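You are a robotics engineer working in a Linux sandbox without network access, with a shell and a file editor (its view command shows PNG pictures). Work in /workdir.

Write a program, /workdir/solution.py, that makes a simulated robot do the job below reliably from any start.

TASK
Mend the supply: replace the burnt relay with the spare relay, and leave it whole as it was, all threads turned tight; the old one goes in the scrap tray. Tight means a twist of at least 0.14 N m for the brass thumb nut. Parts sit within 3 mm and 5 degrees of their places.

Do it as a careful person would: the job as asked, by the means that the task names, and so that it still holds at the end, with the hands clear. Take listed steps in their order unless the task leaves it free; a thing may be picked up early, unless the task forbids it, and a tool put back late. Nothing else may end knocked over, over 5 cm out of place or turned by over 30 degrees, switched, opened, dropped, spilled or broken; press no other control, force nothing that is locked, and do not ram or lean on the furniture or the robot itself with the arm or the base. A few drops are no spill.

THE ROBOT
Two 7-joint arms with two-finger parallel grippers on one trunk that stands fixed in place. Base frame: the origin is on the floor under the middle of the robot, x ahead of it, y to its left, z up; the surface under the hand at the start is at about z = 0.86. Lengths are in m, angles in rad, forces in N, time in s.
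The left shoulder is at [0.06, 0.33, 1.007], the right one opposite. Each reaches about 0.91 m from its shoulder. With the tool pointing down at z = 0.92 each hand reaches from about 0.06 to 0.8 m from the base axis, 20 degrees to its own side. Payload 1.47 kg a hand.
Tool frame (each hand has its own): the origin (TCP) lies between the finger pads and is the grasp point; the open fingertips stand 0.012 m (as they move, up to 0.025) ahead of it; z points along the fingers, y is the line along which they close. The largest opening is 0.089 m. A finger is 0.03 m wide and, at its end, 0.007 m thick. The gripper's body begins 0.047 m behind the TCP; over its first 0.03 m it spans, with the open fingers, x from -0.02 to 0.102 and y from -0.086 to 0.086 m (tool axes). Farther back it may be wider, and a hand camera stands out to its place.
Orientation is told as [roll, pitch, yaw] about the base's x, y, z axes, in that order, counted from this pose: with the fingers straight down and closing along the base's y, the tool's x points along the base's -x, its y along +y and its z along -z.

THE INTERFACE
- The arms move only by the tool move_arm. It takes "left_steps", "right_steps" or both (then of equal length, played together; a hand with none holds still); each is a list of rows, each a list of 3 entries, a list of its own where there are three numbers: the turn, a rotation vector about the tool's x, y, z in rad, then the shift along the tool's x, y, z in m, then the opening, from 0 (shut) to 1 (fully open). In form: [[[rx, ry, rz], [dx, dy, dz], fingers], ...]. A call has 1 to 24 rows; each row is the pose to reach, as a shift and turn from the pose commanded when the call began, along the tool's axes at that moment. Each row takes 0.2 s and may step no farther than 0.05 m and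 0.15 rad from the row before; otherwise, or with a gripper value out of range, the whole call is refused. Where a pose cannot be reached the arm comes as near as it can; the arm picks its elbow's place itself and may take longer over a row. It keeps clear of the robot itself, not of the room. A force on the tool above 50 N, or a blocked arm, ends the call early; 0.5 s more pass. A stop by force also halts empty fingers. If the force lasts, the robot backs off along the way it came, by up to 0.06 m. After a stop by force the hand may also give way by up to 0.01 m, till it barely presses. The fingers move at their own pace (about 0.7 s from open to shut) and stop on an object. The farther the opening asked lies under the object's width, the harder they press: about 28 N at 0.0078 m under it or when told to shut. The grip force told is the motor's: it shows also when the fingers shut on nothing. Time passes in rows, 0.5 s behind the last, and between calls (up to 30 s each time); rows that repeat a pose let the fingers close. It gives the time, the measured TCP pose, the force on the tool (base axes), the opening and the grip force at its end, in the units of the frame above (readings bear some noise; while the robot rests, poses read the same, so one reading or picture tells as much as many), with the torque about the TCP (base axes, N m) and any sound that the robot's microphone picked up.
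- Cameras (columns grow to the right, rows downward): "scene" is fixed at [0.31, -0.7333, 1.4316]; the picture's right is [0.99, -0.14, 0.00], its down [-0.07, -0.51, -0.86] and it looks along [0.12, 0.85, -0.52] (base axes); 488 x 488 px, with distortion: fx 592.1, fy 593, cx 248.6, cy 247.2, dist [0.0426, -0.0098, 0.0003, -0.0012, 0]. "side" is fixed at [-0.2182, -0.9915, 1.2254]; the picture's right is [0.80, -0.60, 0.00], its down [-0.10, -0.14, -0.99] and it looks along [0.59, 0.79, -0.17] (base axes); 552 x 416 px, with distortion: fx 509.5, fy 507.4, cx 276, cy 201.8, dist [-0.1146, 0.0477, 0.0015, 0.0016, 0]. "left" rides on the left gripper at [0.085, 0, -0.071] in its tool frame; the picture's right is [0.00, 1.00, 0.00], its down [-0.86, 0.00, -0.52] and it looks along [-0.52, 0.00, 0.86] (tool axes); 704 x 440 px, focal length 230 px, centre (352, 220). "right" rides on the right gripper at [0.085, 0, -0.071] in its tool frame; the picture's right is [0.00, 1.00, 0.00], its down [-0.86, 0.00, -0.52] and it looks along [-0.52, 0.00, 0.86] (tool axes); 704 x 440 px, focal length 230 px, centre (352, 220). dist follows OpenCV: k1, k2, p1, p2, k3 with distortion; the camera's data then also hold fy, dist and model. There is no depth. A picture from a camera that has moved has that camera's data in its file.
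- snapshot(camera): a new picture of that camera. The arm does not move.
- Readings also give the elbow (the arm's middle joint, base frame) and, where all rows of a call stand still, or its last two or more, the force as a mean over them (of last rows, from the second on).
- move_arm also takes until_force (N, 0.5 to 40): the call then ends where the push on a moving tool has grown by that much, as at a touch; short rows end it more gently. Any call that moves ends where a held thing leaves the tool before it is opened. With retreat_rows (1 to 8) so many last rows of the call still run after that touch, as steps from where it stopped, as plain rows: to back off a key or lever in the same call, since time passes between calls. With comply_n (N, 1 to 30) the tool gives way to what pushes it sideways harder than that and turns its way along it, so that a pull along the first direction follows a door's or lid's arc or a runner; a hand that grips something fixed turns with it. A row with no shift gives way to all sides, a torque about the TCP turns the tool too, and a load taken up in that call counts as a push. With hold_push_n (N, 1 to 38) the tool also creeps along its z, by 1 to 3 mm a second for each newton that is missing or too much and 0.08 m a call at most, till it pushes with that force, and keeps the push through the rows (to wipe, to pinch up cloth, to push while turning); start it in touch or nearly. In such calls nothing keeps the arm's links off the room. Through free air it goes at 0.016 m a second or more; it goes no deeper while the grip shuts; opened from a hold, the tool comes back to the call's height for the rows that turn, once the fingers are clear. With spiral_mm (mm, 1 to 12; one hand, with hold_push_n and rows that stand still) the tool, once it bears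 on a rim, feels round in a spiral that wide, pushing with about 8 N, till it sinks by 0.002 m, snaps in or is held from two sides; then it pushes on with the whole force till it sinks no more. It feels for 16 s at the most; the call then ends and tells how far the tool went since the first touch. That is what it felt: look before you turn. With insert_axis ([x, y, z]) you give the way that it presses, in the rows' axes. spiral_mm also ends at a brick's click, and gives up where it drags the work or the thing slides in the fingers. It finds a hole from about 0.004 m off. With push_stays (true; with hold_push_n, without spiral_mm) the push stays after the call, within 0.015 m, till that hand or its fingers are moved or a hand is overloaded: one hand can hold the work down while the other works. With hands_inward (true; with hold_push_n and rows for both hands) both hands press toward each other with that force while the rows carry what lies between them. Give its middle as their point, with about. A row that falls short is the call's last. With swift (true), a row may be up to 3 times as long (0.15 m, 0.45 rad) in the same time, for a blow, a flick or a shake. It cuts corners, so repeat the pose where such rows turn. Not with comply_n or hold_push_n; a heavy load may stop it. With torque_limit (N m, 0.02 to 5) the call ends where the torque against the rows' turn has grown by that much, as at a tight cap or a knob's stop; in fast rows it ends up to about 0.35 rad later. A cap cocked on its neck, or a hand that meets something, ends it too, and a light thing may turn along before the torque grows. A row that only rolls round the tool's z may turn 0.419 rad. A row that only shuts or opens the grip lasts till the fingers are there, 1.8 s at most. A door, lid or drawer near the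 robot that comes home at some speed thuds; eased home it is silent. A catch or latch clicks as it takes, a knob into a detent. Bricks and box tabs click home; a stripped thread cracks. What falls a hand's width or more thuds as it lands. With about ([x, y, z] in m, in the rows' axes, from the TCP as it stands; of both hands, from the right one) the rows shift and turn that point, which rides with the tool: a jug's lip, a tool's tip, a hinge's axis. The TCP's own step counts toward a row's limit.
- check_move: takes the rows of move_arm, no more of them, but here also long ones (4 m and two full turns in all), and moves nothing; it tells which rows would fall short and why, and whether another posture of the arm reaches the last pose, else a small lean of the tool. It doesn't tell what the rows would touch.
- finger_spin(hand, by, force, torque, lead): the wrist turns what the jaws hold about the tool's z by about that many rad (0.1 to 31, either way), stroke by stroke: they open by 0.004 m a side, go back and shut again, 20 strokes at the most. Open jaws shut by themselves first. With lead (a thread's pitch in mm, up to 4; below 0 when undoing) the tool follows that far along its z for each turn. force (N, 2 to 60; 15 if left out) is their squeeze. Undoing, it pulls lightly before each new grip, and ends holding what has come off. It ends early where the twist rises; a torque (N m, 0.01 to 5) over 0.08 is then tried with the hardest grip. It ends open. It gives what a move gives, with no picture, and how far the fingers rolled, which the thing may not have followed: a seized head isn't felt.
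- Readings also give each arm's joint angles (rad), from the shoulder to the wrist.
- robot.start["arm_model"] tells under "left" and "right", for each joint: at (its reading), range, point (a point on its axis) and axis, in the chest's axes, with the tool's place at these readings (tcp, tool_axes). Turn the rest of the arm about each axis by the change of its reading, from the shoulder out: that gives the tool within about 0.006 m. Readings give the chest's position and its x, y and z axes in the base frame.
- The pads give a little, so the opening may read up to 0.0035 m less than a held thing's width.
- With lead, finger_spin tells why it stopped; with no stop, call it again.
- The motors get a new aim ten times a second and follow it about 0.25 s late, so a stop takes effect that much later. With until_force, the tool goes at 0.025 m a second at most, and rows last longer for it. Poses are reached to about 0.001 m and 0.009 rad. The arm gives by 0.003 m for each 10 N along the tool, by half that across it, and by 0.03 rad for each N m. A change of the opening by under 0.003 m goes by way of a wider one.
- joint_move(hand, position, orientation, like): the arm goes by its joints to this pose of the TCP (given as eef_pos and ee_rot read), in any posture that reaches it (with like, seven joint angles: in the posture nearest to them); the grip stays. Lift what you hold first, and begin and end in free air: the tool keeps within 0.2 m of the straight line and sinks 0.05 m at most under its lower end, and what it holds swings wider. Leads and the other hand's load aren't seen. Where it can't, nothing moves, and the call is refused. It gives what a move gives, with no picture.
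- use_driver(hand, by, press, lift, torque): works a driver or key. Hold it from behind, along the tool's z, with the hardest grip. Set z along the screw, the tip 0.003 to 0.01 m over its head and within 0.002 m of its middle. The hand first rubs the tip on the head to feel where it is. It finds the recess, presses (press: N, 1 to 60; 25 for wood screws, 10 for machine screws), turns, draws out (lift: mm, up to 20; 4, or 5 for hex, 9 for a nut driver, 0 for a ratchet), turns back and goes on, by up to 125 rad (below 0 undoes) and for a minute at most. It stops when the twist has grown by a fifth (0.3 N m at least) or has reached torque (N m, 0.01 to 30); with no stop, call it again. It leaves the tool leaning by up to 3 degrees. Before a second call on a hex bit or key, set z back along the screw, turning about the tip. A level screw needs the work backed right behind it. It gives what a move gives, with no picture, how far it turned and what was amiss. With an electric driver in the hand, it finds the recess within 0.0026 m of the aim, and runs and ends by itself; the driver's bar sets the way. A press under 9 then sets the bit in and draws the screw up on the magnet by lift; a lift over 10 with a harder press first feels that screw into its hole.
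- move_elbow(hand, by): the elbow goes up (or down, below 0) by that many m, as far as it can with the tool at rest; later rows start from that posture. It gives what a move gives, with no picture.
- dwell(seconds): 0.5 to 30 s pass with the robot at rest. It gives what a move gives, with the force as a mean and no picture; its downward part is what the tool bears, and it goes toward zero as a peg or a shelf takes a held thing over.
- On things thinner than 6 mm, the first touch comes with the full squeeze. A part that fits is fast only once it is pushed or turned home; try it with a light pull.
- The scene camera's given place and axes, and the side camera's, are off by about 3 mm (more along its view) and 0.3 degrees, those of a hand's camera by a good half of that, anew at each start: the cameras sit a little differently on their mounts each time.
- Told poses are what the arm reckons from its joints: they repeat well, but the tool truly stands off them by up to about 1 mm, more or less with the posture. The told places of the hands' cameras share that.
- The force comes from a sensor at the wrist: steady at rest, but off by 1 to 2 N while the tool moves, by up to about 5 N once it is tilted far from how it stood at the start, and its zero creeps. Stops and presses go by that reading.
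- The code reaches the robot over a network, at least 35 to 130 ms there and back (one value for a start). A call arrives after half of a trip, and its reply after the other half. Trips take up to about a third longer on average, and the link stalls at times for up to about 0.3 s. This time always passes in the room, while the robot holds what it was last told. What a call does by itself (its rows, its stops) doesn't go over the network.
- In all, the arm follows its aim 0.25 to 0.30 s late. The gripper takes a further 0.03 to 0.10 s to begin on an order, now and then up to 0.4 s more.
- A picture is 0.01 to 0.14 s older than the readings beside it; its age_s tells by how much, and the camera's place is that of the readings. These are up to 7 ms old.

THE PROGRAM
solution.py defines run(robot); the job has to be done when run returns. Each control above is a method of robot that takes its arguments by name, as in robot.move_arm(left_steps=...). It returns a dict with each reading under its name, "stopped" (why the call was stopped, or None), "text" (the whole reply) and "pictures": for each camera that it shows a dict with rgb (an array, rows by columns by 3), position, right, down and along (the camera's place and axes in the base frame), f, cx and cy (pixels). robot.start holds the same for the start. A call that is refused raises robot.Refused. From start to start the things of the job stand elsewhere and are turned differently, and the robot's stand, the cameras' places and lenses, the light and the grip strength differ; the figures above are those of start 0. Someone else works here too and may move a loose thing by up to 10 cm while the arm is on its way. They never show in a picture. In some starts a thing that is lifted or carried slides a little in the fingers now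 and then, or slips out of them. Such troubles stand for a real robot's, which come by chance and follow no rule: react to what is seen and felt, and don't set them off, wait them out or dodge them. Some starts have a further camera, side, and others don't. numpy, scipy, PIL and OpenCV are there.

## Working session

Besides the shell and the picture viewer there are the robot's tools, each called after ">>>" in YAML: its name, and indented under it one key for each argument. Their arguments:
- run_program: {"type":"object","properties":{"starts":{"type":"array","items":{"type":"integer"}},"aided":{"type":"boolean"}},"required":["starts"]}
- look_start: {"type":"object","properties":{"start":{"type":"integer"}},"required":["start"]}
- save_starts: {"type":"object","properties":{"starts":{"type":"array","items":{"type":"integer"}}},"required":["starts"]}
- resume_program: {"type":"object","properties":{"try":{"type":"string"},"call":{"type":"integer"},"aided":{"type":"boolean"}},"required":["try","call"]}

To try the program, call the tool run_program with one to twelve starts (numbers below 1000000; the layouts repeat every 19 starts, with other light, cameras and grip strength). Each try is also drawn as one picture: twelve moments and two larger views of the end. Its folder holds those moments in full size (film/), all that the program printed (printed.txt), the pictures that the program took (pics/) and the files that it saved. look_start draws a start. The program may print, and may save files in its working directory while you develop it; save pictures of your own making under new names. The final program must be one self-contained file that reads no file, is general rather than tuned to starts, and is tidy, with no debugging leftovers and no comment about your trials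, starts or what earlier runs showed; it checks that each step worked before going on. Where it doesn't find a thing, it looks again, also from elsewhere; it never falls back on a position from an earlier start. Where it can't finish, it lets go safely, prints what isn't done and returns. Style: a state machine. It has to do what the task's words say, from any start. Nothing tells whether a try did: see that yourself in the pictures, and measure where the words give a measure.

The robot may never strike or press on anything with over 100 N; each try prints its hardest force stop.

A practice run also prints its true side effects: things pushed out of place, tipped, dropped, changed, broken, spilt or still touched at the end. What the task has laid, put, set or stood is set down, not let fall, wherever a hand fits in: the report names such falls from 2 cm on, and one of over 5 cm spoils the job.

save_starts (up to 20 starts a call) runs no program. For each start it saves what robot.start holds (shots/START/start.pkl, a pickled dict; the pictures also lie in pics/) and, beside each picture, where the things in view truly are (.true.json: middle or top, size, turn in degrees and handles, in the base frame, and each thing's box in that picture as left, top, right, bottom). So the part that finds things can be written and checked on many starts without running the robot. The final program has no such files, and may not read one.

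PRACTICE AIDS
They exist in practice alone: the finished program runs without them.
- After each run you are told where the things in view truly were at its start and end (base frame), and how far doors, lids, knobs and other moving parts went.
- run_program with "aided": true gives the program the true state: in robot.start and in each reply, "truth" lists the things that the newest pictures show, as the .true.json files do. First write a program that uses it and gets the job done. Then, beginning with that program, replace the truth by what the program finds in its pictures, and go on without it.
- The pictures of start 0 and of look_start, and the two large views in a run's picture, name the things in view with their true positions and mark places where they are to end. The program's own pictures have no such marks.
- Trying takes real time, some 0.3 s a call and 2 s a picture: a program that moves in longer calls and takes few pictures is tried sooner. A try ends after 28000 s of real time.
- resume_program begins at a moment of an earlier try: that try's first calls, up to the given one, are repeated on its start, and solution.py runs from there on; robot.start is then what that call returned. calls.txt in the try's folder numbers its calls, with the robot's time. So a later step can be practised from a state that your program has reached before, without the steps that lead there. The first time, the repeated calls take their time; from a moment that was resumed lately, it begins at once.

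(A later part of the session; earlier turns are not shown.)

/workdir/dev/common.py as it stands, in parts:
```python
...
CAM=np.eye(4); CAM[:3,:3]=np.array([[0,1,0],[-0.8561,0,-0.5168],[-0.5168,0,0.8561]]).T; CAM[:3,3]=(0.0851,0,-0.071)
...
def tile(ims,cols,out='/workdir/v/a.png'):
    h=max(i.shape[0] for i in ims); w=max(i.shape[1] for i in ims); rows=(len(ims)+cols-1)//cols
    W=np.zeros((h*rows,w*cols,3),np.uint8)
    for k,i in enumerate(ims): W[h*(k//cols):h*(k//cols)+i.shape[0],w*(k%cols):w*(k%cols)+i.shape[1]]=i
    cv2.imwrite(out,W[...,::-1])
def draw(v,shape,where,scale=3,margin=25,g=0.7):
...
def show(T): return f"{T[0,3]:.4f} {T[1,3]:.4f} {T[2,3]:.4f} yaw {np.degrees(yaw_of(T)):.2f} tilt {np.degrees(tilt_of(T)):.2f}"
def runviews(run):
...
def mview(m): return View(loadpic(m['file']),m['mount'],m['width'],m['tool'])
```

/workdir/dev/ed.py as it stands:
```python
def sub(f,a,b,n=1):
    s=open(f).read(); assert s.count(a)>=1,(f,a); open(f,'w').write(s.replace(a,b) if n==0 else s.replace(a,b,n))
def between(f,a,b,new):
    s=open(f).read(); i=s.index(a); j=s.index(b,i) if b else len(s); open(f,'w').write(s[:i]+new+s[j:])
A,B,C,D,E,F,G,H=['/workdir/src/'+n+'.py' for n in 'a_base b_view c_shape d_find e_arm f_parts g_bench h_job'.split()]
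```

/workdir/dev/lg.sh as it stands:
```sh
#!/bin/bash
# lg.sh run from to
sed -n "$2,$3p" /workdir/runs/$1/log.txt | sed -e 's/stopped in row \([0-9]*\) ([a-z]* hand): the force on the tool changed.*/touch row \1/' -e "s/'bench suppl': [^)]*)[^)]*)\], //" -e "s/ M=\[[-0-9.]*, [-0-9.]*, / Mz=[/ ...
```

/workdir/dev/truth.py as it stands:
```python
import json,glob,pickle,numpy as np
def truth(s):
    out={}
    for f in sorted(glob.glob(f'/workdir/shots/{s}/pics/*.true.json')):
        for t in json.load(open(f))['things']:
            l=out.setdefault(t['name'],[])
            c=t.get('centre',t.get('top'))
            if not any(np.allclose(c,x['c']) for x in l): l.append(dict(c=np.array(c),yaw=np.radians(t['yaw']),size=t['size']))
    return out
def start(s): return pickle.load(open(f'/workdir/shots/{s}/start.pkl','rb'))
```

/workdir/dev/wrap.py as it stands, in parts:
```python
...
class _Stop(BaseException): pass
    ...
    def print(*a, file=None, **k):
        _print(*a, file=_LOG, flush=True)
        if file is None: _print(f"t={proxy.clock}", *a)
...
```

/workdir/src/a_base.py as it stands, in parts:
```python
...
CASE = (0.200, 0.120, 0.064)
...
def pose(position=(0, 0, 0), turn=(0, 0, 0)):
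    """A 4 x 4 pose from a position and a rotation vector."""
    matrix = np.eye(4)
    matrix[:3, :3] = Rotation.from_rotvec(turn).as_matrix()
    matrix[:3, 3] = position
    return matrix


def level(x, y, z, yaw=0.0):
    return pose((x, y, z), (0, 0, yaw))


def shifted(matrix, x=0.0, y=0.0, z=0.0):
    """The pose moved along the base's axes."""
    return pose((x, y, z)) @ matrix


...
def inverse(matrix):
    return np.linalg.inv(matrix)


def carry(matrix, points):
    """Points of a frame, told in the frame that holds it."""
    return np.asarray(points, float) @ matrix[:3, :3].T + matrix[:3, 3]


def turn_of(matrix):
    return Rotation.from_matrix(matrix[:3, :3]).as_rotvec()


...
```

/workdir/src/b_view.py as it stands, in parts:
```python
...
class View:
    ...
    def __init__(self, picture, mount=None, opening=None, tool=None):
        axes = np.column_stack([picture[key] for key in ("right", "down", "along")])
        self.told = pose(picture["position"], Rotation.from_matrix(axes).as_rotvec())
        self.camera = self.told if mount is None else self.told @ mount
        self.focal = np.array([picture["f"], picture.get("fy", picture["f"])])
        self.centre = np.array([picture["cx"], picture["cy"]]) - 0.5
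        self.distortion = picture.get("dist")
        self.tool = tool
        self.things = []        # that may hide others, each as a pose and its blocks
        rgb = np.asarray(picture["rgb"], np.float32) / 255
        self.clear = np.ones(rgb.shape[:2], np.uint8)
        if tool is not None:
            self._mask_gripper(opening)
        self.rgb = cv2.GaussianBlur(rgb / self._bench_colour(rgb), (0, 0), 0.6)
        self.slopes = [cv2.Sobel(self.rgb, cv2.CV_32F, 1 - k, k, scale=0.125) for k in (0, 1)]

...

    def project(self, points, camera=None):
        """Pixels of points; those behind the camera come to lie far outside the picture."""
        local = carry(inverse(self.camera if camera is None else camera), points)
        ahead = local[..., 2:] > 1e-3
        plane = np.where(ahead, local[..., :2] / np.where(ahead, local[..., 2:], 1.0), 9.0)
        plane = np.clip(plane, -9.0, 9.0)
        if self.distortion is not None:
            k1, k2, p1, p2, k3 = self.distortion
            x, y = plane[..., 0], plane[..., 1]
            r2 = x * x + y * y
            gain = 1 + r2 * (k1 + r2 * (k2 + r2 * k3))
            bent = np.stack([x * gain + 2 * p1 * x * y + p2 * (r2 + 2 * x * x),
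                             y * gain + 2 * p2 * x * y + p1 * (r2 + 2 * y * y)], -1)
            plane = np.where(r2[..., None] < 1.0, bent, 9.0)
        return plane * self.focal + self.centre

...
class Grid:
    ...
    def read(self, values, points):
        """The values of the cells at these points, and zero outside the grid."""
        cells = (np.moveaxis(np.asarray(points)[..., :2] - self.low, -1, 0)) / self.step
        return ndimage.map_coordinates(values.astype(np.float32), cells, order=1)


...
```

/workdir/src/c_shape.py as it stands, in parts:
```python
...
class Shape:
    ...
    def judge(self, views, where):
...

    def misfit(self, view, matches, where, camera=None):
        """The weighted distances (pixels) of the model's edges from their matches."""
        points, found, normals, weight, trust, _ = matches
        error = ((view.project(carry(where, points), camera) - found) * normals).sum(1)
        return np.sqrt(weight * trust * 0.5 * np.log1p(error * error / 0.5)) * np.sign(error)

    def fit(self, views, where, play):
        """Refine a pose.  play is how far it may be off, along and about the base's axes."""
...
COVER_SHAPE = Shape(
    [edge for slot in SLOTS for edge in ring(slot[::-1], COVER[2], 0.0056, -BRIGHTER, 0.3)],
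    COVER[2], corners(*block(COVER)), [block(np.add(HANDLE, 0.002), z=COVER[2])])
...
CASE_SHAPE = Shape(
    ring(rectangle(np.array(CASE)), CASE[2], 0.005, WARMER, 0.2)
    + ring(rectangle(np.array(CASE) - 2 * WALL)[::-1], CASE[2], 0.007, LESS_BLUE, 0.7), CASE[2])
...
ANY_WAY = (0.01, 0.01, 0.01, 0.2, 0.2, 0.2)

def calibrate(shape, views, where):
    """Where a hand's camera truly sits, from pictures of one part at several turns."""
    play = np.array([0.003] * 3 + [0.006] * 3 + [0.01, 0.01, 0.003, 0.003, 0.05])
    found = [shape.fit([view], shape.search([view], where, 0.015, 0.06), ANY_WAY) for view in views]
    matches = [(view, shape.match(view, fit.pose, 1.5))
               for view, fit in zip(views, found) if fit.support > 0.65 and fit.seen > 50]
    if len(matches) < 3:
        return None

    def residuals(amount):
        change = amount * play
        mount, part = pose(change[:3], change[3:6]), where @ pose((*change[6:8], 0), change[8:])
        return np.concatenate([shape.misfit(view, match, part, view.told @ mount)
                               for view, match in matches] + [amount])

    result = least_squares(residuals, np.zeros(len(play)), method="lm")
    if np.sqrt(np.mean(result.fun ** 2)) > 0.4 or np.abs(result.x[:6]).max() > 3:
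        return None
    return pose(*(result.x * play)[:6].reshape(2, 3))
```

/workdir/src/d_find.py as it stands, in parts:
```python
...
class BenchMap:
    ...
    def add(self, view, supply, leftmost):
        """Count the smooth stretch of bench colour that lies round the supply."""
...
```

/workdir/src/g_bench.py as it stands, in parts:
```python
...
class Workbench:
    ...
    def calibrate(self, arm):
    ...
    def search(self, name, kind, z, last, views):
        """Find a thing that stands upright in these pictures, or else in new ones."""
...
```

```bash
cd /workdir; cat dev/common.py; grep -n "===\|mount\|search\|supply was" runs/034_start42/log.txt | head -50; cut -c1-120 runs/034_start42/views.jsonl | head -60
```

```text
import glob,json,pickle,sys,os,time
for _f in sorted(glob.glob('/workdir/src/[a-d]_*.py')): exec(compile(open(_f).read(),_f,'exec'))
sys.path.insert(0,'/workdir/dev')
from truth import truth,start
CAM=np.eye(4); CAM[:3,:3]=np.array([[0,1,0],[-0.8561,0,-0.5168],[-0.5168,0,0.8561]]).T; CAM[:3,3]=(0.0851,0,-0.071)
def loadpic(f):
    d=json.load(open(f.replace('.png','.json')))
    p={k:(np.array(v) if isinstance(v,list) else v) for k,v in d.items()}
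    p['rgb']=cv2.imread(f)[...,::-1].copy(); return p
def mkview(p,opening=None,mount=None):
    if opening is None: return View(p)
    v=View(p); return View(p,mount,opening,v.told@inverse(CAM))
def fview(f,opening=0.0888,mount=None):
    if not f.startswith('/'): f='/workdir/runs/'+f
    return mkview(loadpic(f),opening if ('left' in f or 'right' in f) else None,mount)
def sviews(s):
    st=start(s); return {k:mkview(p,0.0888 if k in HANDS else None) for k,p in st['pictures'].items()}
def u8(rgb,g=170): return np.clip(rgb*g,0,255).astype(np.uint8)
def tile(ims,cols,out='/workdir/v/a.png'):
    h=max(i.shape[0] for i in ims); w=max(i.shape[1] for i in ims); rows=(len(ims)+cols-1)//cols
    W=np.zeros((h*rows,w*cols,3),np.uint8)
    for k,i in enumerate(ims): W[h*(k//cols):h*(k//cols)+i.shape[0],w*(k%cols):w*(k%cols)+i.shape[1]]=i
    cv2.imwrite(out,W[...,::-1])
def draw(v,shape,where,scale=3,margin=25,g=0.7):
    pts,pix,nor,ton,w=shape.outline(v,where)
    allp=v.project(carry(where,shape.edges.point)); H,W=v.clear.shape
    l,t=np.clip(allp.min(0)-margin,0,[W-10,H-10]).astype(int); r,b=np.clip(allp.max(0)+margin,[l+10,t+10],[W,H]).astype(int)
    im=cv2.resize(u8(np.maximum(v.rgb[t:b,l:r],0)**g),None,fx=scale,fy=scale,interpolation=cv2.INTER_CUBIC)
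    _,found,_,_,trust,off=shape.match(v,where,2.5)
    for p,f,tr,o in zip(pix,found,trust,off):
        q=((p-(l,t)+0.5)*scale-0.5); cv2.circle(im,tuple(np.round(q*8).astype(int)),9,(0,255,0) if tr>0.5 and abs(o)<1 else (255,0,0),-1,cv2.LINE_AA,3)
    return im
def show(T): return f"{T[0,3]:.4f} {T[1,3]:.4f} {T[2,3]:.4f} yaw {np.degrees(yaw_of(T)):.2f} tilt {np.degrees(tilt_of(T)):.2f}"
def runviews(run):
    out=[]; d='/workdir/runs/'+run
    fs=sorted([f for f in glob.glob(d+'/pics/*.png') if '/000_' not in f],key=lambda f:int(os.path.basename(f).split('_')[0]))
    for ln in open(d+'/views.jsonl'):
        m=json.loads(ln)
        if m['pic']>len(fs): break
        f=fs[m['pic']-1]
        m['file']=f
        for k in ('tool','mount','grasp','supply'): m[k]=None if m.get(k) is None else np.array(m[k])
        out.append(m)
    return out
def mview(m): return View(loadpic(m['file']),m['mount'],m['width'],m['tool'])
1:=== SURVEY None t=0 call 0
2:    search supply -> [0.6195 -0.1064 0.9240 yaw 96.67 tilt 0.00]
3:    search scrap tray -> [0.4987 0.2794 0.8600 yaw 89.74 tilt 0.00]
4:    search spare relay -> [0.3914 0.0069 0.8600 yaw -70.69 tilt 0.00]
19:    mount right [ 0.14 -2.26 -2.82] [2.7 1.6 0.7]
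23:=== UNDO_NUT nut t=29.9 call 19
66:=== PARK_NUT nut t=105.9 call 61
77:=== UNDO_NUT nut t=118.0 call 69
125:=== PARK_NUT nut t=201.7 call 116
137:=== LIFT_COVER cover t=216.1 call 125
150:=== PARK_COVER cover t=228.6 call 136
165:=== FIND_SOCKET None t=245.4 call 147
170:=== PULL_RELAY burnt relay t=250.1 call 151
187:    search supply -> [0.6167 -0.0996 0.8600 yaw 95.89 tilt 0.00]
188:PULL_RELAY: the supply was not where the left camera looked for it.
189:=== PULL_RELAY burnt relay t=277.7 call 170
200:    search supply -> [0.6186 -0.1042 0.8600 yaw 95.83 tilt 0.00]
201:PULL_RELAY: the supply was not where the left camera looked for it.
202:=== PULL_RELAY burnt relay t=300.6 call 183
213:    search supply -> [0.6165 -0.0994 0.8600 yaw 95.88 tilt 0.00]
214:PULL_RELAY: the supply was not where the left camera looked for it.
215:=== PULL_RELAY burnt relay t=321.9 call 196
226:    search supply -> [0.6186 -0.1041 0.8600 yaw 95.80 tilt 0.00]
227:PULL_RELAY: the supply was not where the left camera looked for it.
228:=== PULL_RELAY burnt relay t=344.7 call 209
239:    search supply -> [0.6164 -0.0995 0.8600 yaw 95.86 tilt 0.00]
240:PULL_RELAY: the supply was not where the left camera looked for it.
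{"pic": 1, "call": 8, "hand": "right", "width": 0.035, "tool": [[-0.8973785128554245, 0.44125594035211557, -0.0022360164
{"pic": 2, "call": 11, "hand": "right", "width": 0.035, "tool": [[0.38222492320428786, 0.9240625520960598, -0.0035366502
{"pic": 3, "call": 14, "hand": "right", "width": 0.035, "tool": [[0.9148753780832669, -0.4037216576718198, 0.00344466307
{"pic": 4, "call": 17, "hand": "right", "width": 0.035, "tool": [[-0.3417661780307823, -0.9397815225208834, -0.002563100
{"pic": 5, "call": 19, "hand": "right", "width": 0.035, "tool": [[-0.3417661780307823, -0.9397815225208834, -0.002563100
{"pic": 6, "call": 23, "hand": "right", "width": 0.035, "tool": [[0.10998052082161563, -0.9939337184424408, 0.0002199613
{"pic": 7, "call": 69, "hand": "right", "width": 0.0357, "tool": [[-0.9966274254458972, 0.08190311209148664, 0.005065084
{"pic": 8, "call": 74, "hand": "right", "width": 0.0334, "tool": [[-0.11156336960583985, 0.9937572967161128, 0.000223127
{"pic": 9, "call": 125, "hand": "right", "width": 0.0357, "tool": [[-0.9710759947486514, 0.2386738453887936, 0.006797642
{"pic": 10, "call": 130, "hand": "right", "width": 0.0277, "tool": [[-0.11355037189567335, 0.9935321821654673, 0.0003406
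{"pic": 11, "call": 141, "hand": "right", "width": 0.0141, "tool": [[-0.7498226953210763, 0.6616296422467506, -0.0034845
{"pic": 12, "call": 147, "hand": "right", "width": 0.0285, "tool": [[-0.7510723575733839, 0.6601137962250884, 0.01183595
{"pic": 13, "call": 151, "hand": "right", "width": 0.0285, "tool": [[-0.9944925627484975, -0.1048066971969765, 0.0003144
{"pic": 14, "call": 161, "hand": "left", "width": 0.0357, "tool": [[-0.07472645562416191, 0.9972034105475871, -0.0011466
{"pic": 15, "call": 164, "hand": "left", "width": 0.0357, "tool": [[0.9897062973722588, 0.14309970949315554, -0.00197941
{"pic": 16, "call": 167, "hand": "left", "width": 0.0357, "tool": [[0.11892133145355316, -0.9928947565061177, 0.00420944
{"pic": 17, "call": 170, "hand": "left", "width": 0.0357, "tool": [[-0.9829362506302314, -0.18394616563509675, -0.000367
{"pic": 18, "call": 174, "hand": "left", "width": 0.0357, "tool": [[-0.9829362506302314, -0.18394616563509675, -0.000367
{"pic": 19, "call": 177, "hand": "left", "width": 0.0357, "tool": [[0.11296181662867932, -0.9935993040166264, -0.0002259
{"pic": 20, "call": 180, "hand": "left", "width": 0.0357, "tool": [[0.9905470741005432, 0.13715468316613147, 0.002255410
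{"pic": 21, "call": 183, "hand": "left", "width": 0.0357, "tool": [[-0.06973953199945426, 0.9975603175692125, -0.0031321
{"pic": 22, "call": 187, "hand": "left", "width": 0.0357, "tool": [[-0.06973967147875026, 0.9975652250464807, 0.0, 0.572
{"pic": 23, "call": 190, "hand": "left", "width": 0.0357, "tool": [[0.9899905166161125, 0.1411236857846516, -0.001697739
{"pic": 24, "call": 193, "hand": "left", "width": 0.0357, "tool": [[0.11296181662867932, -0.9935993040166264, -0.0002259
{"pic": 25, "call": 196, "hand": "left", "width": 0.0357, "tool": [[-0.9829342847583855, -0.18395292542152852, 0.0012300
{"pic": 26, "call": 200, "hand": "left", "width": 0.0357, "tool": [[-0.9829342847583855, -0.18395292542152852, 0.0012300
{"pic": 27, "call": 203, "hand": "left", "width": 0.0357, "tool": [[0.11196816299655643, -0.9937066257322676, -0.0032050
{"pic": 28, "call": 206, "hand": "left", "width": 0.0357, "tool": [[0.9898489019185952, 0.1421056862134585, 0.0022639161
{"pic": 29, "call": 209, "hand": "left", "width": 0.0357, "tool": [[-0.07372921636294189, 0.9972782865932954, 0.00014745
{"pic": 30, "call": 213, "hand": "left", "width": 0.0357, "tool": [[-0.07372921636294189, 0.9972782865932954, 0.00014745
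{"pic": 31, "call": 216, "hand": "left", "width": 0.0357, "tool": [[0.9902707758992196, 0.13913550278159886, -0.00225881
{"pic": 32, "call": 219, "hand": "left", "width": 0.0357, "tool": [[0.11296181662867932, -0.9935993040166264, 0.00022592
{"pic": 33, "call": 222, "hand": "left", "width": 0.0357, "tool": [[-0.9829318274204211, -0.18394349275094488, -0.003132
```

```bash
cd /workdir && cat > dev/t_cal.py <<'EOF'
exec(open('/workdir/dev/common.py').read())
run=sys.argv[1]; i0=int(sys.argv[2])
ms=runviews(run)[i0-1:i0+3]; vs=[mview(m) for m in ms]; where=ms[0]['supply']
print(show(where))
ims=[]
for v in vs:
    s=CASE_SHAPE.search([v],where,0.015,0.06); f=CASE_SHAPE.fit([v],s,ANY_WAY)
    print(show(s),'|',show(f.pose),round(f.support,2),round(f.seen))
    ims.append(draw(v,CASE_SHAPE,f.pose,2))
print(calibrate(CASE_SHAPE,vs,where))
tile(ims,2)
EOF
python3 dev/t_cal.py 034_start42 14
```

```text
0.6168 -0.1006 0.8597 yaw -84.10 tilt 0.19
0.6168 -0.1006 0.8597 yaw -84.10 tilt 0.19 | 0.6145 -0.1001 0.8615 yaw -84.18 tilt 2.35 0.85 152
0.6207 -0.1045 0.8597 yaw -84.10 tilt 0.19 | 0.6207 -0.1010 0.8643 yaw -84.17 tilt 0.09 0.99 176
0.6183 -0.1021 0.8597 yaw -84.10 tilt 0.19 | 0.6188 -0.1035 0.8620 yaw -84.45 tilt 1.84 0.84 142
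0.6182 -0.1062 0.8597 yaw -83.24 tilt 0.19 | 0.6186 -0.1054 0.8609 yaw -83.20 tilt 1.33 0.63 129
None
```

View /workdir/v/a.png

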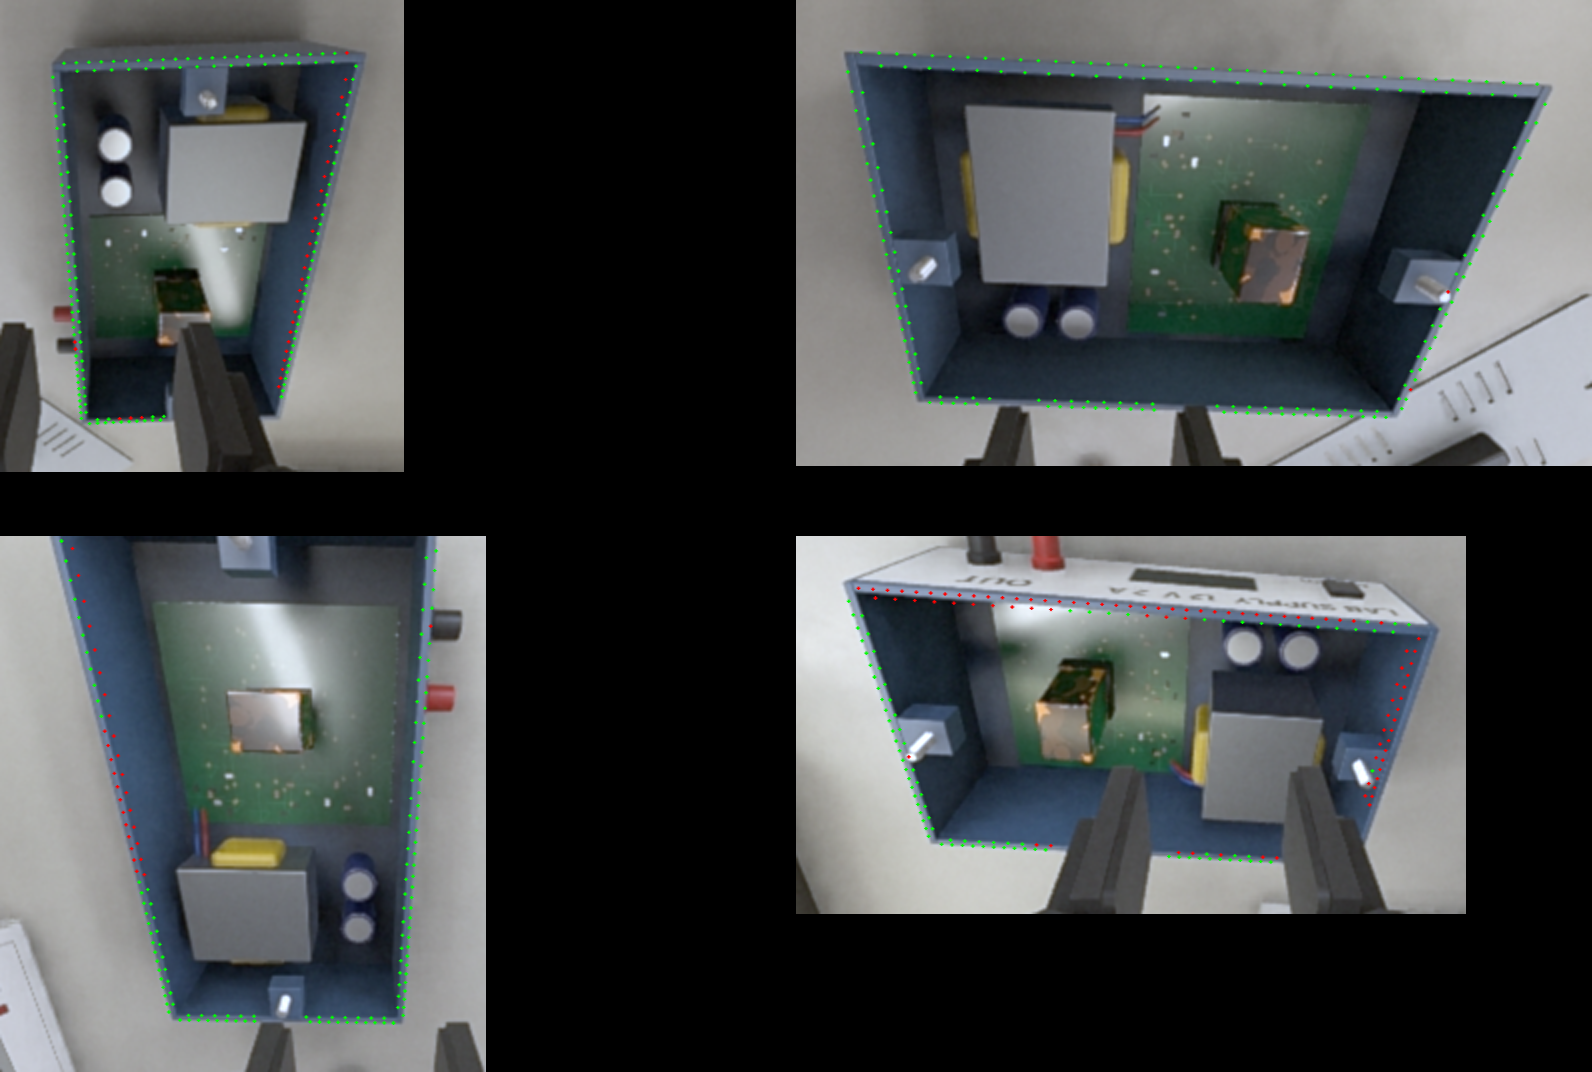

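```bash
cd /workdir && cp src/c_shape.py /tmp/c_old.py && cat > dev/calsets.py <<'EOF'
def calsets():
    sets=[]; seen=set()
    for d in sorted(glob.glob('/workdir/runs/0[23]*'),reverse=True):
        run=os.path.basename(d)
        if not os.path.exists(d+'/views.jsonl'): continue
        try: ms=runviews(run)
        except Exception as e: continue
        i=0
        while i+3<len(ms):
            g=ms[i:i+4]
            if all(m['mount'] is None and m['hand']==g[0]['hand'] and m['supply'] is not None and m.get('load') is None for m in g) and all(0<g[k+1]['call']-g[k]['call']<=4 for k in range(3)) and all(abs(m['tool'][2,3]-z)<0.005 for m,z in zip(g,(1.05,1.01,1.05,1.01))):
                closed=g[0]['state'] in('SURVEY','UNDO_NUT','PARK_NUT','LIFT_COVER','START_NUT','TIGHTEN_NUT','INSPECT')
                key=(run.split('_')[1],g[0]['hand'],closed,g[0]['pic'])
                if key not in seen: seen.add(key); sets.append((run,g,closed))
                i+=4
            else: i+=1
    return sets
EOF
cat > dev/t_cal2.py <<'EOF'
exec(open('/workdir/dev/common.py').read()); exec(open('/workdir/dev/calsets.py').read())
S=calsets(); print(len(S),sum(c for _,_,c in S))
for run,g,c in S:
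    if not c: print(run,g[0]['hand'],g[0]['pic'],g[0]['state'])
EOF
python3 dev/t_cal2.py
```

```text
79 54
034_start49 left 14 PULL_RELAY
034_start48 left 14 PULL_RELAY
034_start45 left 14 PULL_RELAY
034_start43 left 14 PULL_RELAY
034_start42 left 14 PULL_RELAY
034_start42 left 18 PULL_RELAY
034_start42 left 22 PULL_RELAY
034_start42 left 26 PULL_RELAY
034_start42 left 30 PULL_RELAY
033_start33 left 27 PULL_RELAY
033_start31 right 43 PLUG_SPARE
033_start30 left 28 PULL_RELAY
033_start30 left 32 PULL_RELAY
033_start24 left 18 PULL_RELAY
033_start23 left 21 PULL_RELAY
033_start17 left 28 PULL_RELAY
032_start35 left 12 PULL_RELAY
029_start35 left 28 RECOVER
029_start32 left 37 RECOVER
029_start29 left 22 PULL_RELAY
029_start28 left 59 RECOVER
023_start5 left 14 PULL_RELAY
023_start14 left 14 PULL_RELAY
023_start12 right 17 PLUG_SPARE
023_start11 left 22 PULL_RELAY
```

```bash
cd /workdir && python3 - <<'EOF'
exec(open('dev/ed.py').read())
between(C,'def calibrate(shape, views, where):',None,'''def calibrate(shape, views, where):
    """Where a hand's camera truly sits, from pictures of one part at several turns; or None."""
    play = np.array([0.003] * 3 + [0.006] * 3 + [0.01, 0.01, 0.003, 0.003, 0.05])

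    def mount(amount):
        return pose(*(amount * play)[:6].reshape(2, 3))

    def apparent(view, amount):
        """Where the part seems to stand as long as the camera's told place is believed."""
        x, y, *turn = (amount * play)[6:]
        return view.camera @ inverse(view.camera @ mount(amount)) @ where @ pose((x, y, 0), turn)

    def residuals(amount):
        return np.concatenate([shape.misfit(view, match, apparent(view, amount))
                               for view, match in matches] + [amount])

    def first_fit(view):
        guesses = (shape.search([view], shifted(where, z=z), 0.015, 0.06)
                   for z in np.linspace(-0.006, 0.006, 5))
        return max((shape.fit([view], guess, ANY_WAY) for guess in guesses), key=lambda fit: fit.support)

    fits, amount = [first_fit(view) for view in views], np.zeros(len(play))
    for _ in range(3):
        matches = [(view, shape.match(view, fit.pose, 1.5))
                   for view, fit in zip(views, fits) if fit.support > 0.65 and fit.seen > 50]
        if len(matches) < 3:
            return None
        amount = least_squares(residuals, amount, method="lm").x
        fits = [shape.judge([view], apparent(view, amount)) for view in views]
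    return mount(amount) if np.abs(amount[:6]).max() < 4 else None
''')
EOF
cat > dev/t_cal2.py <<'EOF'
exec(open('/workdir/dev/common.py').read()); exec(open('/workdir/dev/calsets.py').read())
s=open('/tmp/c_old.py').read(); exec(s[s.index('def calibrate('):].replace('def calibrate','def cal_old'))
s=open('/workdir/src/c_shape.py').read(); exec(s[s.index('def calibrate('):].replace('def calibrate','def cal_new').replace('    return mount(amount) if',"    SUP[:]=[round(f.support,2) for f in fits]\n    return mount(amount) if"))
S=calsets(); SUP=[]
def sm(m): return 'None' if m is None else f"{np.round(m[:3,3]*1e3,1)} {np.round(turn_of(m)*1e3,0)}"
k=int(sys.argv[1])
for run,g,c in sorted(S,key=lambda e:e[2])[k::2]:
    vs=[mview(m) for m in g]; shape,base=(COVER_SHAPE,level(0,0,CASE[2])) if c else (CASE_SHAPE,np.eye(4)); w=g[0]['supply']@base
    SUP[:]=[]; a=cal_old(shape,vs,w); t=time.time(); b=cal_new(shape,vs,w); t=time.time()-t
    d=''
    if a is not None and b is not None:
        p=carry(inverse(CAM),(0,0,0.06)); d=np.round((carry(a,p)-carry(b,p))*1e3,2)
    print(run,g[0]['hand'][0],'cover' if c else 'case','old' if a is not None else 'OLDFAIL',sm(b),d,[float(x) for x in SUP],round(t,1),flush=True)
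EOF
(OMP_NUM_THREADS=1 python3 dev/t_cal2.py 0 > /tmp/o0 & OMP_NUM_THREADS=1 python3 dev/t_cal2.py 1 > /tmp/o1; wait); cat /tmp/o0 /tmp/o1 | sort -k3,3 -k1,1
```

```text
023_start11 l case old [-0.9 -0.9  0.3] [ 1. -4. -0.] [ 0.   -0.02 -0.02] [0.73, 0.98, 0.95, 0.95] 4.3
023_start12 r case old [ 0.5 -1.4 -2.6] [-4. -3.  1.] [-0.01  0.   -0.  ] [0.94, 0.99, 0.97, 0.89] 4.0
023_start14 l case old [ 1.5  1.1 -2.9] [-1.  0. -1.] [-0.07 -0.06  0.04] [0.95, 0.88, 0.94, 0.92] 4.3
023_start5 l case old [-0.5  0.6  0.6] [-3. -1. -0.] [-0. -0. -0.] [0.95, 0.92, 0.93, 0.94] 4.1
029_start28 l case old [-1.8 -0.1  1. ] [-0.  0.  1.] [-0.03  0.01 -0.  ] [0.62, 0.82, 0.7, 0.71] 4.3
029_start29 l case old [0.8 0.3 1.4] [-3. -4. -3.] [0. 0. 0.] [0.97, 0.94, 0.9, 0.91] 4.0
029_start32 l case OLDFAIL [-1.5 -1.4 -5.8] [-1.  4. -1.]  [0.73, 0.83, 0.8, 0.31] 4.2
029_start35 l case old [ 3.2  1.7 -1.1] [-2.  3.  1.] [-0.   -0.   -0.01] [0.85, 0.95, 0.71, 0.78] 4.3
032_start35 l case old [ 2.8  1.5 -0.7] [-2.  4.  1.] [-0.01  0.01  0.  ] [0.97, 0.97, 0.98, 0.97] 4.3
033_start17 l case old [ 0.7 -1.2 -0.5] [-2. -2. -2.] [ 0.    0.01 -0.  ] [0.86, 0.92, 0.94, 0.95] 4.2
033_start23 l case old [ 1.4  0.4 -4. ] [ 0.  1. -1.] [-0.02 -0.01  0.01] [0.97, 0.99, 0.98, 0.89] 4.4
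033_start24 l case old [ 2.3 -0.6 -2.3] [-1.  0. -1.] [ 0.   -0.01 -0.01] [0.8, 0.78, 0.87, 0.87] 4.3
033_start30 l case OLDFAIL [ 0.6 -2.1  2.3] [-0.  1.  3.]  [0.9, 0.96, 0.96, 0.97] 4.0
033_start30 l case old [ 1.3 -1.8  1.7] [-2. -2.  8.] [ 0.    0.03 -0.02] [0.93, 0.98, 0.98, 0.92] 4.0
033_start31 r case old [-1.5  1.  -1.4] [ 1. -2. -2.] [-0.   -0.   -0.01] [0.92, 0.98, 0.98, 0.92] 3.6
033_start33 l case old [-0.5  1.1  1.7] [-2. -2. -1.] [ 0.01 -0.01 -0.01] [0.96, 0.89, 0.95, 0.94] 4.0
034_start42 l case OLDFAIL [ 0.2 -0.   5.2] [-2.  2.  0.]  [0.89, 0.98, 0.99, 0.98] 3.7
034_start42 l case OLDFAIL [ 1.  -0.3  5.4] [-3. -3.  4.]  [0.96, 0.99, 0.99, 0.85] 4.0
034_start42 l case OLDFAIL [-0.1  0.2  5.3] [-2.  3. -1.]  [0.98, 0.98, 0.99, 0.9] 4.0
034_start42 l case OLDFAIL [0.3 0.1 5.4] [-2.  2. -2.]  [0.98, 0.98, 0.99, 0.9] 4.0
034_start42 l case OLDFAIL [0.3 0.2 5.3] [-2.  2. -3.]  [0.88, 0.98, 0.99, 0.97] 3.7
034_start43 l case old [-0.6 -0.5 -0.1] [-2. -2. -1.] [ 0. -0. -0.] [0.96, 0.89, 0.91, 0.93] 3.9
034_start45 l case old [-0.2 -1.1  1.4] [-5. -2. -1.] [-0.01 -0.01 -0.  ] [0.95, 0.83, 0.92, 0.84] 3.9
034_start48 l case old [-0.9  1.5 -2.5] [-4.  1.  1.] [-0.   -0.   -0.01] [0.95, 0.96, 0.93, 0.93] 4.1
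034_start49 l case old [ 0.6 -0.7 -2.2] [ 1. -0.  4.] [-0.    0.    0.01] [0.97, 0.99, 0.98, 0.98] 3.9
020_start0 r cover old [ 0.4 -0.3  1.8] [-3.  0. -0.] [-0.01 -0.02  0.02] [1.0, 0.99, 1.0, 0.93] 4.8
020_start1 l cover old [-0.1 -1.5  2.1] [-2.  0.  0.] [-0.09  0.03 -0.14] [1.0, 0.97, 0.99, 0.99] 5.4
020_start1 r cover old [-1.4 -0.1  2. ] [ 3. -3. -1.] [-0.01 -0.01  0.  ] [1.0, 1.0, 1.0, 0.95] 4.7
020_start10 r cover old [-0.8 -1.2 -1.4] [-0. -2. -1.] [-0.02  0.01 -0.04] [1.0, 1.0, 1.0, 1.0] 5.6
020_start12 r cover old [ 0.5 -1.6 -2.1] [-4. -3. -1.] [-0.01  0.    0.04] [1.0, 0.96, 0.97, 0.99] 4.6
020_start13 r cover old [ 0.4 -2.5 -5.1] [-2.  2.  1.] [ 0.04 -0.02  0.05] [1.0, 0.98, 1.0, 0.95] 4.6
020_start16 r cover old [ 0.7 -0.3  1.4] [-4. -1. -1.] [-0. -0. -0.] [1.0, 0.96, 0.98, 0.93] 5.8
020_start2 l cover old [-0.9 -0.4 -1.3] [-6. -4.  6.] [-0.    0.01  0.01] [1.0, 0.95, 0.97, 0.96] 5.7
020_start2 r cover old [ 0.5 -1.5  2.3] [ 3. -3. -1.] [ 0.01 -0.01  0.01] [1.0, 1.0, 1.0, 0.94] 4.6
020_start6 r cover old [ 2.7 -2.4 -1.9] [-2.  0. -1.] [ 0.   -0.01  0.04] [1.0, 1.0, 1.0, 0.93] 4.9
020_start7 r cover old [ 0.4 -2.2  4.2] [-1.  1.  1.] [ 0.  0. -0.] [1.0, 0.97, 1.0, 0.93] 5.9
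020_start8 r cover old [ 1.7 -2.1  1. ] [-4.  1.  0.] [-0.   -0.    0.03] [0.99, 0.99, 1.0, 0.99] 5.0
020_start9 r cover old [-0.1 -1.3  0.1] [3. 1. 1.] [ 0.    0.01 -0.  ] [1.0, 0.99, 1.0, 0.96] 5.8
023_start11 r cover old [-0.3 -0.6  0.7] [0. 1. 1.] [-0.01 -0.01  0.02] [1.0, 1.0, 1.0, 0.97] 4.6
023_start12 l cover old [-0.8  1.4 -1.4] [-1.  3.  2.] [-0. -0. -0.] [0.99, 0.99, 1.0, 1.0] 6.0
023_start14 r cover old [ 0.3 -0.4 -1.7] [ 1. -1. -0.] [ 0.01  0.   -0.02] [1.0, 1.0, 1.0, 0.95] 5.8
023_start5 r cover old [-0.2 -2.3  2.7] [-2. -1. -1.] [-0.    0.01 -0.01] [1.0, 1.0, 1.0, 0.99] 5.1
027_start20 l cover old [2.2 0.  1.3] [-3. -0. -1.] [-0.  0.  0.] [1.0, 1.0, 1.0, 0.98] 5.6
027_start20 r cover old [-1.4 -1.3 -2.8] [-3.  2.  1.] [-0.   -0.02  0.02] [1.0, 0.95, 1.0, 0.93] 4.7
027_start21 l cover old [-0.3 -0.3 -3.6] [-4. -1. -1.] [-0.  0.  0.] [1.0, 0.97, 0.97, 1.0] 5.5
027_start21 r cover old [-0.3 -0.2 -2.2] [-4. -1. -1.] [ 0.   -0.01  0.05] [1.0, 1.0, 1.0, 0.91] 4.9
027_start22 l cover old [ 1.2  0.3 -1.5] [-2. -3. -2.] [ 0.01 -0.    0.03] [0.99, 1.0, 0.99, 0.98] 4.8
027_start22 r cover old [-1.1 -1.8  1.6] [-3.  1.  1.] [ 0.01 -0.01 -0.02] [1.0, 0.95, 1.0, 0.93] 5.0
027_start25 r cover old [ 2.  -0.2  2.6] [ 1.  0. -1.] [ 0.01 -0.02  0.04] [1.0, 1.0, 1.0, 0.93] 4.6
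027_start26 r cover old [-0.  1. -1.] [-2.  0. -0.] [ 0.   -0.    0.01] [1.0, 0.96, 0.99, 0.94] 5.5
027_start27 r cover old [-0.1 -0.5  2.2] [-1.  1.  1.] [ 0.01 -0.    0.  ] [1.0, 1.0, 1.0, 0.93] 4.8
029_start28 r cover old [ 0.2 -1.1 -2.4] [-2.  2.  1.] [-0.01  0.    0.  ] [0.99, 0.98, 1.0, 0.93] 6.3
029_start29 r cover old [ 0.3 -1.6  3.2] [-4. -1. -1.] [-0.    0.   -0.01] [1.0, 1.0, 1.0, 1.0] 5.4
029_start32 r cover old [ 0.6 -2.7 -0.8] [-2.  1.  0.] [ 0.06 -0.02  0.01] [1.0, 0.96, 1.0, 0.95] 4.7
029_start34 r cover old [-3.3 -1.3  2.2] [-3.  3.  3.] [-0.04  0.01 -0.07] [1.0, 0.98, 0.99, 1.0] 5.6
029_start35 r cover old [-2.2  0.1  1. ] [-3.  0.  1.] [-0.  0.  0.] [0.99, 0.98, 0.99, 0.92] 5.7
033_start17 r cover old [ 0.8 -2.6  2.8] [-4. -0. -0.] [-0.01 -0.01  0.03] [1.0, 0.97, 0.99, 0.93] 4.8
033_start18 r cover old [ 0.1 -1.2 -2.5] [-4.  0.  0.] [-0.  0.  0.] [1.0, 0.96, 1.0, 0.95] 5.5
033_start19 r cover old [-1.7 -2.1 -0.6] [-2. -3. -1.] [-0.01 -0.    0.  ] [1.0, 1.0, 1.0, 0.93] 4.8
033_start23 r cover old [ 0.1 -2.  -1.9] [-5.  1.  0.] [ 0.02  0.01 -0.06] [0.99, 0.96, 1.0, 0.95] 5.7
033_start24 r cover old [-0.1 -0.1 -3.3] [-0. -1. -1.] [ 0.    0.   -0.01] [1.0, 1.0, 1.0, 0.99] 5.1
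033_start30 r cover old [0.8 0.2 2.5] [-3.  1.  0.] [-0.   -0.    0.03] [1.0, 1.0, 1.0, 0.92] 5.1
033_start31 l cover old [-0.1  1.6  2.2] [-0.  2.  1.] [-0.    0.01 -0.  ] [1.0, 1.0, 1.0, 0.96] 5.7
033_start33 r cover old [ 1.6 -0.6  4.2] [-2.  1. -0.] [ 0.02  0.   -0.05] [1.0, 0.99, 1.0, 0.92] 5.4
034_start38 r cover old [-0.3 -0.7  5.2] [0. 3. 2.] [-0.02 -0.03  0.08] [0.99, 0.98, 1.0, 0.92] 4.6
034_start39 l cover old [-0.6 -0.2 -0.5] [-3.  1.  1.] [ 0.01 -0.    0.01] [1.0, 1.0, 0.99, 0.99] 5.2
034_start39 r cover old [ 0.6 -2.3  3. ] [-3.  0.  0.] [ 0.01 -0.01  0.01] [1.0, 0.96, 1.0, 0.91] 4.8
034_start40 l cover old [2.3 0.1 1. ] [-4. -4.  6.] [-0.    0.01 -0.  ] [1.0, 0.93, 0.98, 0.95] 5.1
034_start40 r cover old [-0.1  0.6 -4.6] [ 3. -1. -1.] [-0.    0.   -0.02] [1.0, 1.0, 1.0, 0.94] 5.1
034_start41 l cover old [ 1.4 -0.6 -2.5] [-6.  0. -0.] [-0.    0.   -0.01] [0.99, 0.98, 1.0, 0.98] 5.0
034_start41 r cover old [ 1.2 -1.6 -0.1] [-2.  0. -0.] [ 0.01 -0.01  0.  ] [1.0, 0.94, 1.0, 0.96] 5.2
034_start42 r cover old [ 0.2 -2.3 -2.8] [3. 2. 1.] [-0.  0.  0.] [1.0, 1.0, 1.0, 0.97] 5.5
034_start43 r cover old [1.3 0.3 4.9] [-5. -1. -1.] [0.   0.   0.01] [1.0, 1.0, 1.0, 1.0] 5.1
034_start44 r cover old [ 1.9 -1.3  2.1] [-0.  1.  0.] [-0.   -0.03  0.02] [1.0, 0.99, 0.99, 0.96] 4.8
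034_start45 r cover old [ 0.7 -1.2  1.1] [-2. -1. -1.] [-0.    0.   -0.01] [1.0, 1.0, 1.0, 0.95] 5.3
034_start46 r cover old [-0.7 -1.5  1.1] [-5. -1. -0.] [-0.    0.   -0.01] [1.0, 0.97, 1.0, 0.89] 4.5
034_start47 r cover old [ 0.8 -0.4  0.3] [-1.  2.  1.] [-0.01  0.    0.02] [0.99, 0.96, 1.0, 0.93] 5.5
034_start48 r cover old [-0.5  0.7  2.3] [-3.  0. -0.] [ 0.  0. -0.] [1.0, 1.0, 1.0, 0.99] 5.3
034_start49 r cover old [ 0.4 -2.2  0.7] [-6. -0. -0.] [-0.   -0.    0.02] [1.0, 0.99, 1.0, 0.91] 4.9
```

```bash
cd /workdir && python3 - <<'EOF'
exec(open('dev/ed.py').read())
sub(C,'def misfit(self, view, matches, where, camera=None):','def misfit(self, view, matches, where):')
sub(C,'view.project(carry(where, points), camera) - found','view.project(carry(where, points)) - found')
sub(B,'def project(self, points, camera=None):','def project(self, points):')
sub(B,'inverse(self.camera if camera is None else camera)','inverse(self.camera)')
sub(B,'''        self.told = pose(picture["position"], Rotation.from_matrix(axes).as_rotvec())
        self.camera = self.told if mount is None else self.told @ mount
''','''        told = pose(picture["position"], Rotation.from_matrix(axes).as_rotvec())
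        self.camera = told if mount is None else told @ mount
''')
sub('dev/common.py','v.told@inverse(CAM)','v.camera@inverse(CAM)')
EOF
grep -n "\.told" src/*.py; grep -n "===\|did not" runs/034_start39/log.txt | sed -n 10,18p; n=$(grep -n "did not close" runs/034_start39/log.txt | cut -d: -f1); dev/lg.sh 034_start39 $((n-16)) $((n+1)) 260
```

```text
205:=== SCRAP_RELAY burnt relay t=323.7 call 186
218:=== PLUG_SPARE spare relay t=341.3 call 198
260:=== FIT_COVER cover t=393.2 call 232
281:FIT_COVER: the fingers did not close on the cover.
282:=== RECOVER cover t=421.3 call 251
300:=== FIT_COVER cover t=449.1 call 271
337:=== START_NUT nut t=519.1 call 304
376:=== TIGHTEN_NUT nut t=572.7 call 337
447:=== START_NUT nut t=695.0 call 399
  236 t=401.1 move_ r {n: 1, rz: 0.0, d: [0.0, 0.0, 0.0], o: np.float64(28.0)} p=[0.3998, -0.3398, 1.2697] r=[-0.004, -0.002, 0.712] F=[-0.4, 0.1, 0.5] Mz=[0.0] w=0.0284 g=0.1
  237 t=402.4 joint r {} p=[0.4449, -0.3002, 1.1753] r=[0.002, 0.002, 0.833] F=[-0.6, 0.2, 0.2] Mz=[0.0] w=0.0284 g=0.0
  238 t=403.7 joint r {} p=[0.4893, -0.2608, 1.0796] r=[0.004, 0.002, 0.935] F=[-0.5, -0.3, 0.4] Mz=[0.0] w=0.0284 g=0.0
  239 t=404.8 joint r {} p=[0.5348, -0.2218, 0.9852] r=[0.002, 0.005, 1.016] F=[0.0, 0.0, 0.3] Mz=[0.0] w=0.0284 g=0.0
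  241 t=405.9 SNAP#25 right truth {spare relay: [([0.555, 0.012, 0.894], -97.0, 0)], brass thumb: [([0.405, 0.161, 0.866], 32.0, 0), ([0.421, -0.109, 0.866], -90.0, 0)], scrap tray: [([0.449, 0.33, 0.875], -90.0, 0)], orange deso: [([0.785, -0.434, 0.874], -82
    near THE_COVER from [0.5346 -0.2217 0.8600 yaw 58.11 tilt 0.00] -> [0.5347 -0.2216 0.8600 yaw 58.07 tilt 0.00] s=1.00 n=125 d=0.20
  242 t=409.6 move_ r {until_force: 6.0, n: 10, rz: 0.0, d: [-0.3, -0.1, 45.1], o: np.float64(28.0)} p=[0.5348, -0.2213, 0.9398] r=[0.002, 0.003, 1.014] F=[-0.3, 0.3, 0.2] Mz=[0.0] w=0.0284 g=0.1
  244 t=410.8 SNAP#26 right truth {spare relay: [([0.555, 0.012, 0.894], -97.0, 0)], brass thumb: [([0.405, 0.161, 0.866], 32.0, 0), ([0.421, -0.109, 0.866], -90.0, 0)], scrap tray: [([0.449, 0.33, 0.875], -90.0, 0)], orange deso: [([0.785, -0.434, 0.874], -82
    near THE_COVER from [0.5347 -0.2216 0.8600 yaw 58.07 tilt 0.00] -> [0.5345 -0.2218 0.8600 yaw 58.13 tilt 0.00] s=1.00 n=82 d=0.18
  245 t=414.6 move_ r {until_force: 6.0, n: 10, rz: -0.001, d: [0.4, -0.0, 45.2], o: np.float64(28.0)} p=[0.5345, -0.2215, 0.8947] r=[0.002, -0.009, 1.014] F=[-0.3, 0.0, 0.1] Mz=[0.01] w=0.0284 g=0.0
  246 t=415.7 move_ r {n: 1, rz: -0.001, d: [0.2, -0.2, 0.7], o: np.float64(28.0)} p=[0.5352, -0.2218, 0.8938] r=[0.002, 0.004, 1.016] F=[-0.6, 0.1, 0.5] Mz=[-0.01] w=0.0284 g=0.0
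  247 t=416.6 move_ r {n: 1, rz: 0.001, d: [0.3, 0.6, 1.8], o: np.float64(28.0)} p=[0.5338, -0.2221, 0.8926] r=[-0.006, -0.002, 1.016] F=[-0.3, 0.2, 0.5] Mz=[0.0] w=0.0284 g=0.0
  248 t=417.5 move_ r {n: 1, rz: 0.001, d: [-0.6, -0.4, 2.6], o: np.float64(28.0)} p=[0.5352, -0.2217, 0.8893] r=[0.0, 0.003, 1.016] F=[-0.5, 0.3, 0.5] Mz=[0.0] w=0.0284 g=0.1
  249 t=418.5 move_ r {n: 1, rz: 0.0, d: [0.0, 0.0, 0.0], o: 0.0} p=[0.5352, -0.2217, 0.8893] r=[0.0, 0.003, 1.016] F=[-0.3, 0.1, 0.1] Mz=[0.0] w=0.0 g=22.6
  250 t=419.8 move_ r {n: 1, rz: 0.0, d: [0.0, 0.0, 0.0], o: np.float64(28.0)} p=[0.5352, -0.2217, 0.8893] r=[0.0, 0.003, 1.016] F=[-0.3, -0.1, 0.2] Mz=[0.0] w=0.0281 g=0.1
  251 t=421.3 move_ r {n: 4, rz: 0.0, d: [0.3, 0.0, -95.7], o: np.float64(28.0)} p=[0.534, -0.2218, 0.9853] r=[0.0, 0.003, 1.016] F=[-0.2, -0.3, -0.2] Mz=[0.0] w=0.0281 g=0.2
FIT_COVER: the fingers did not close on the cover.
=== RECOVER cover t=421.3 call 251
```

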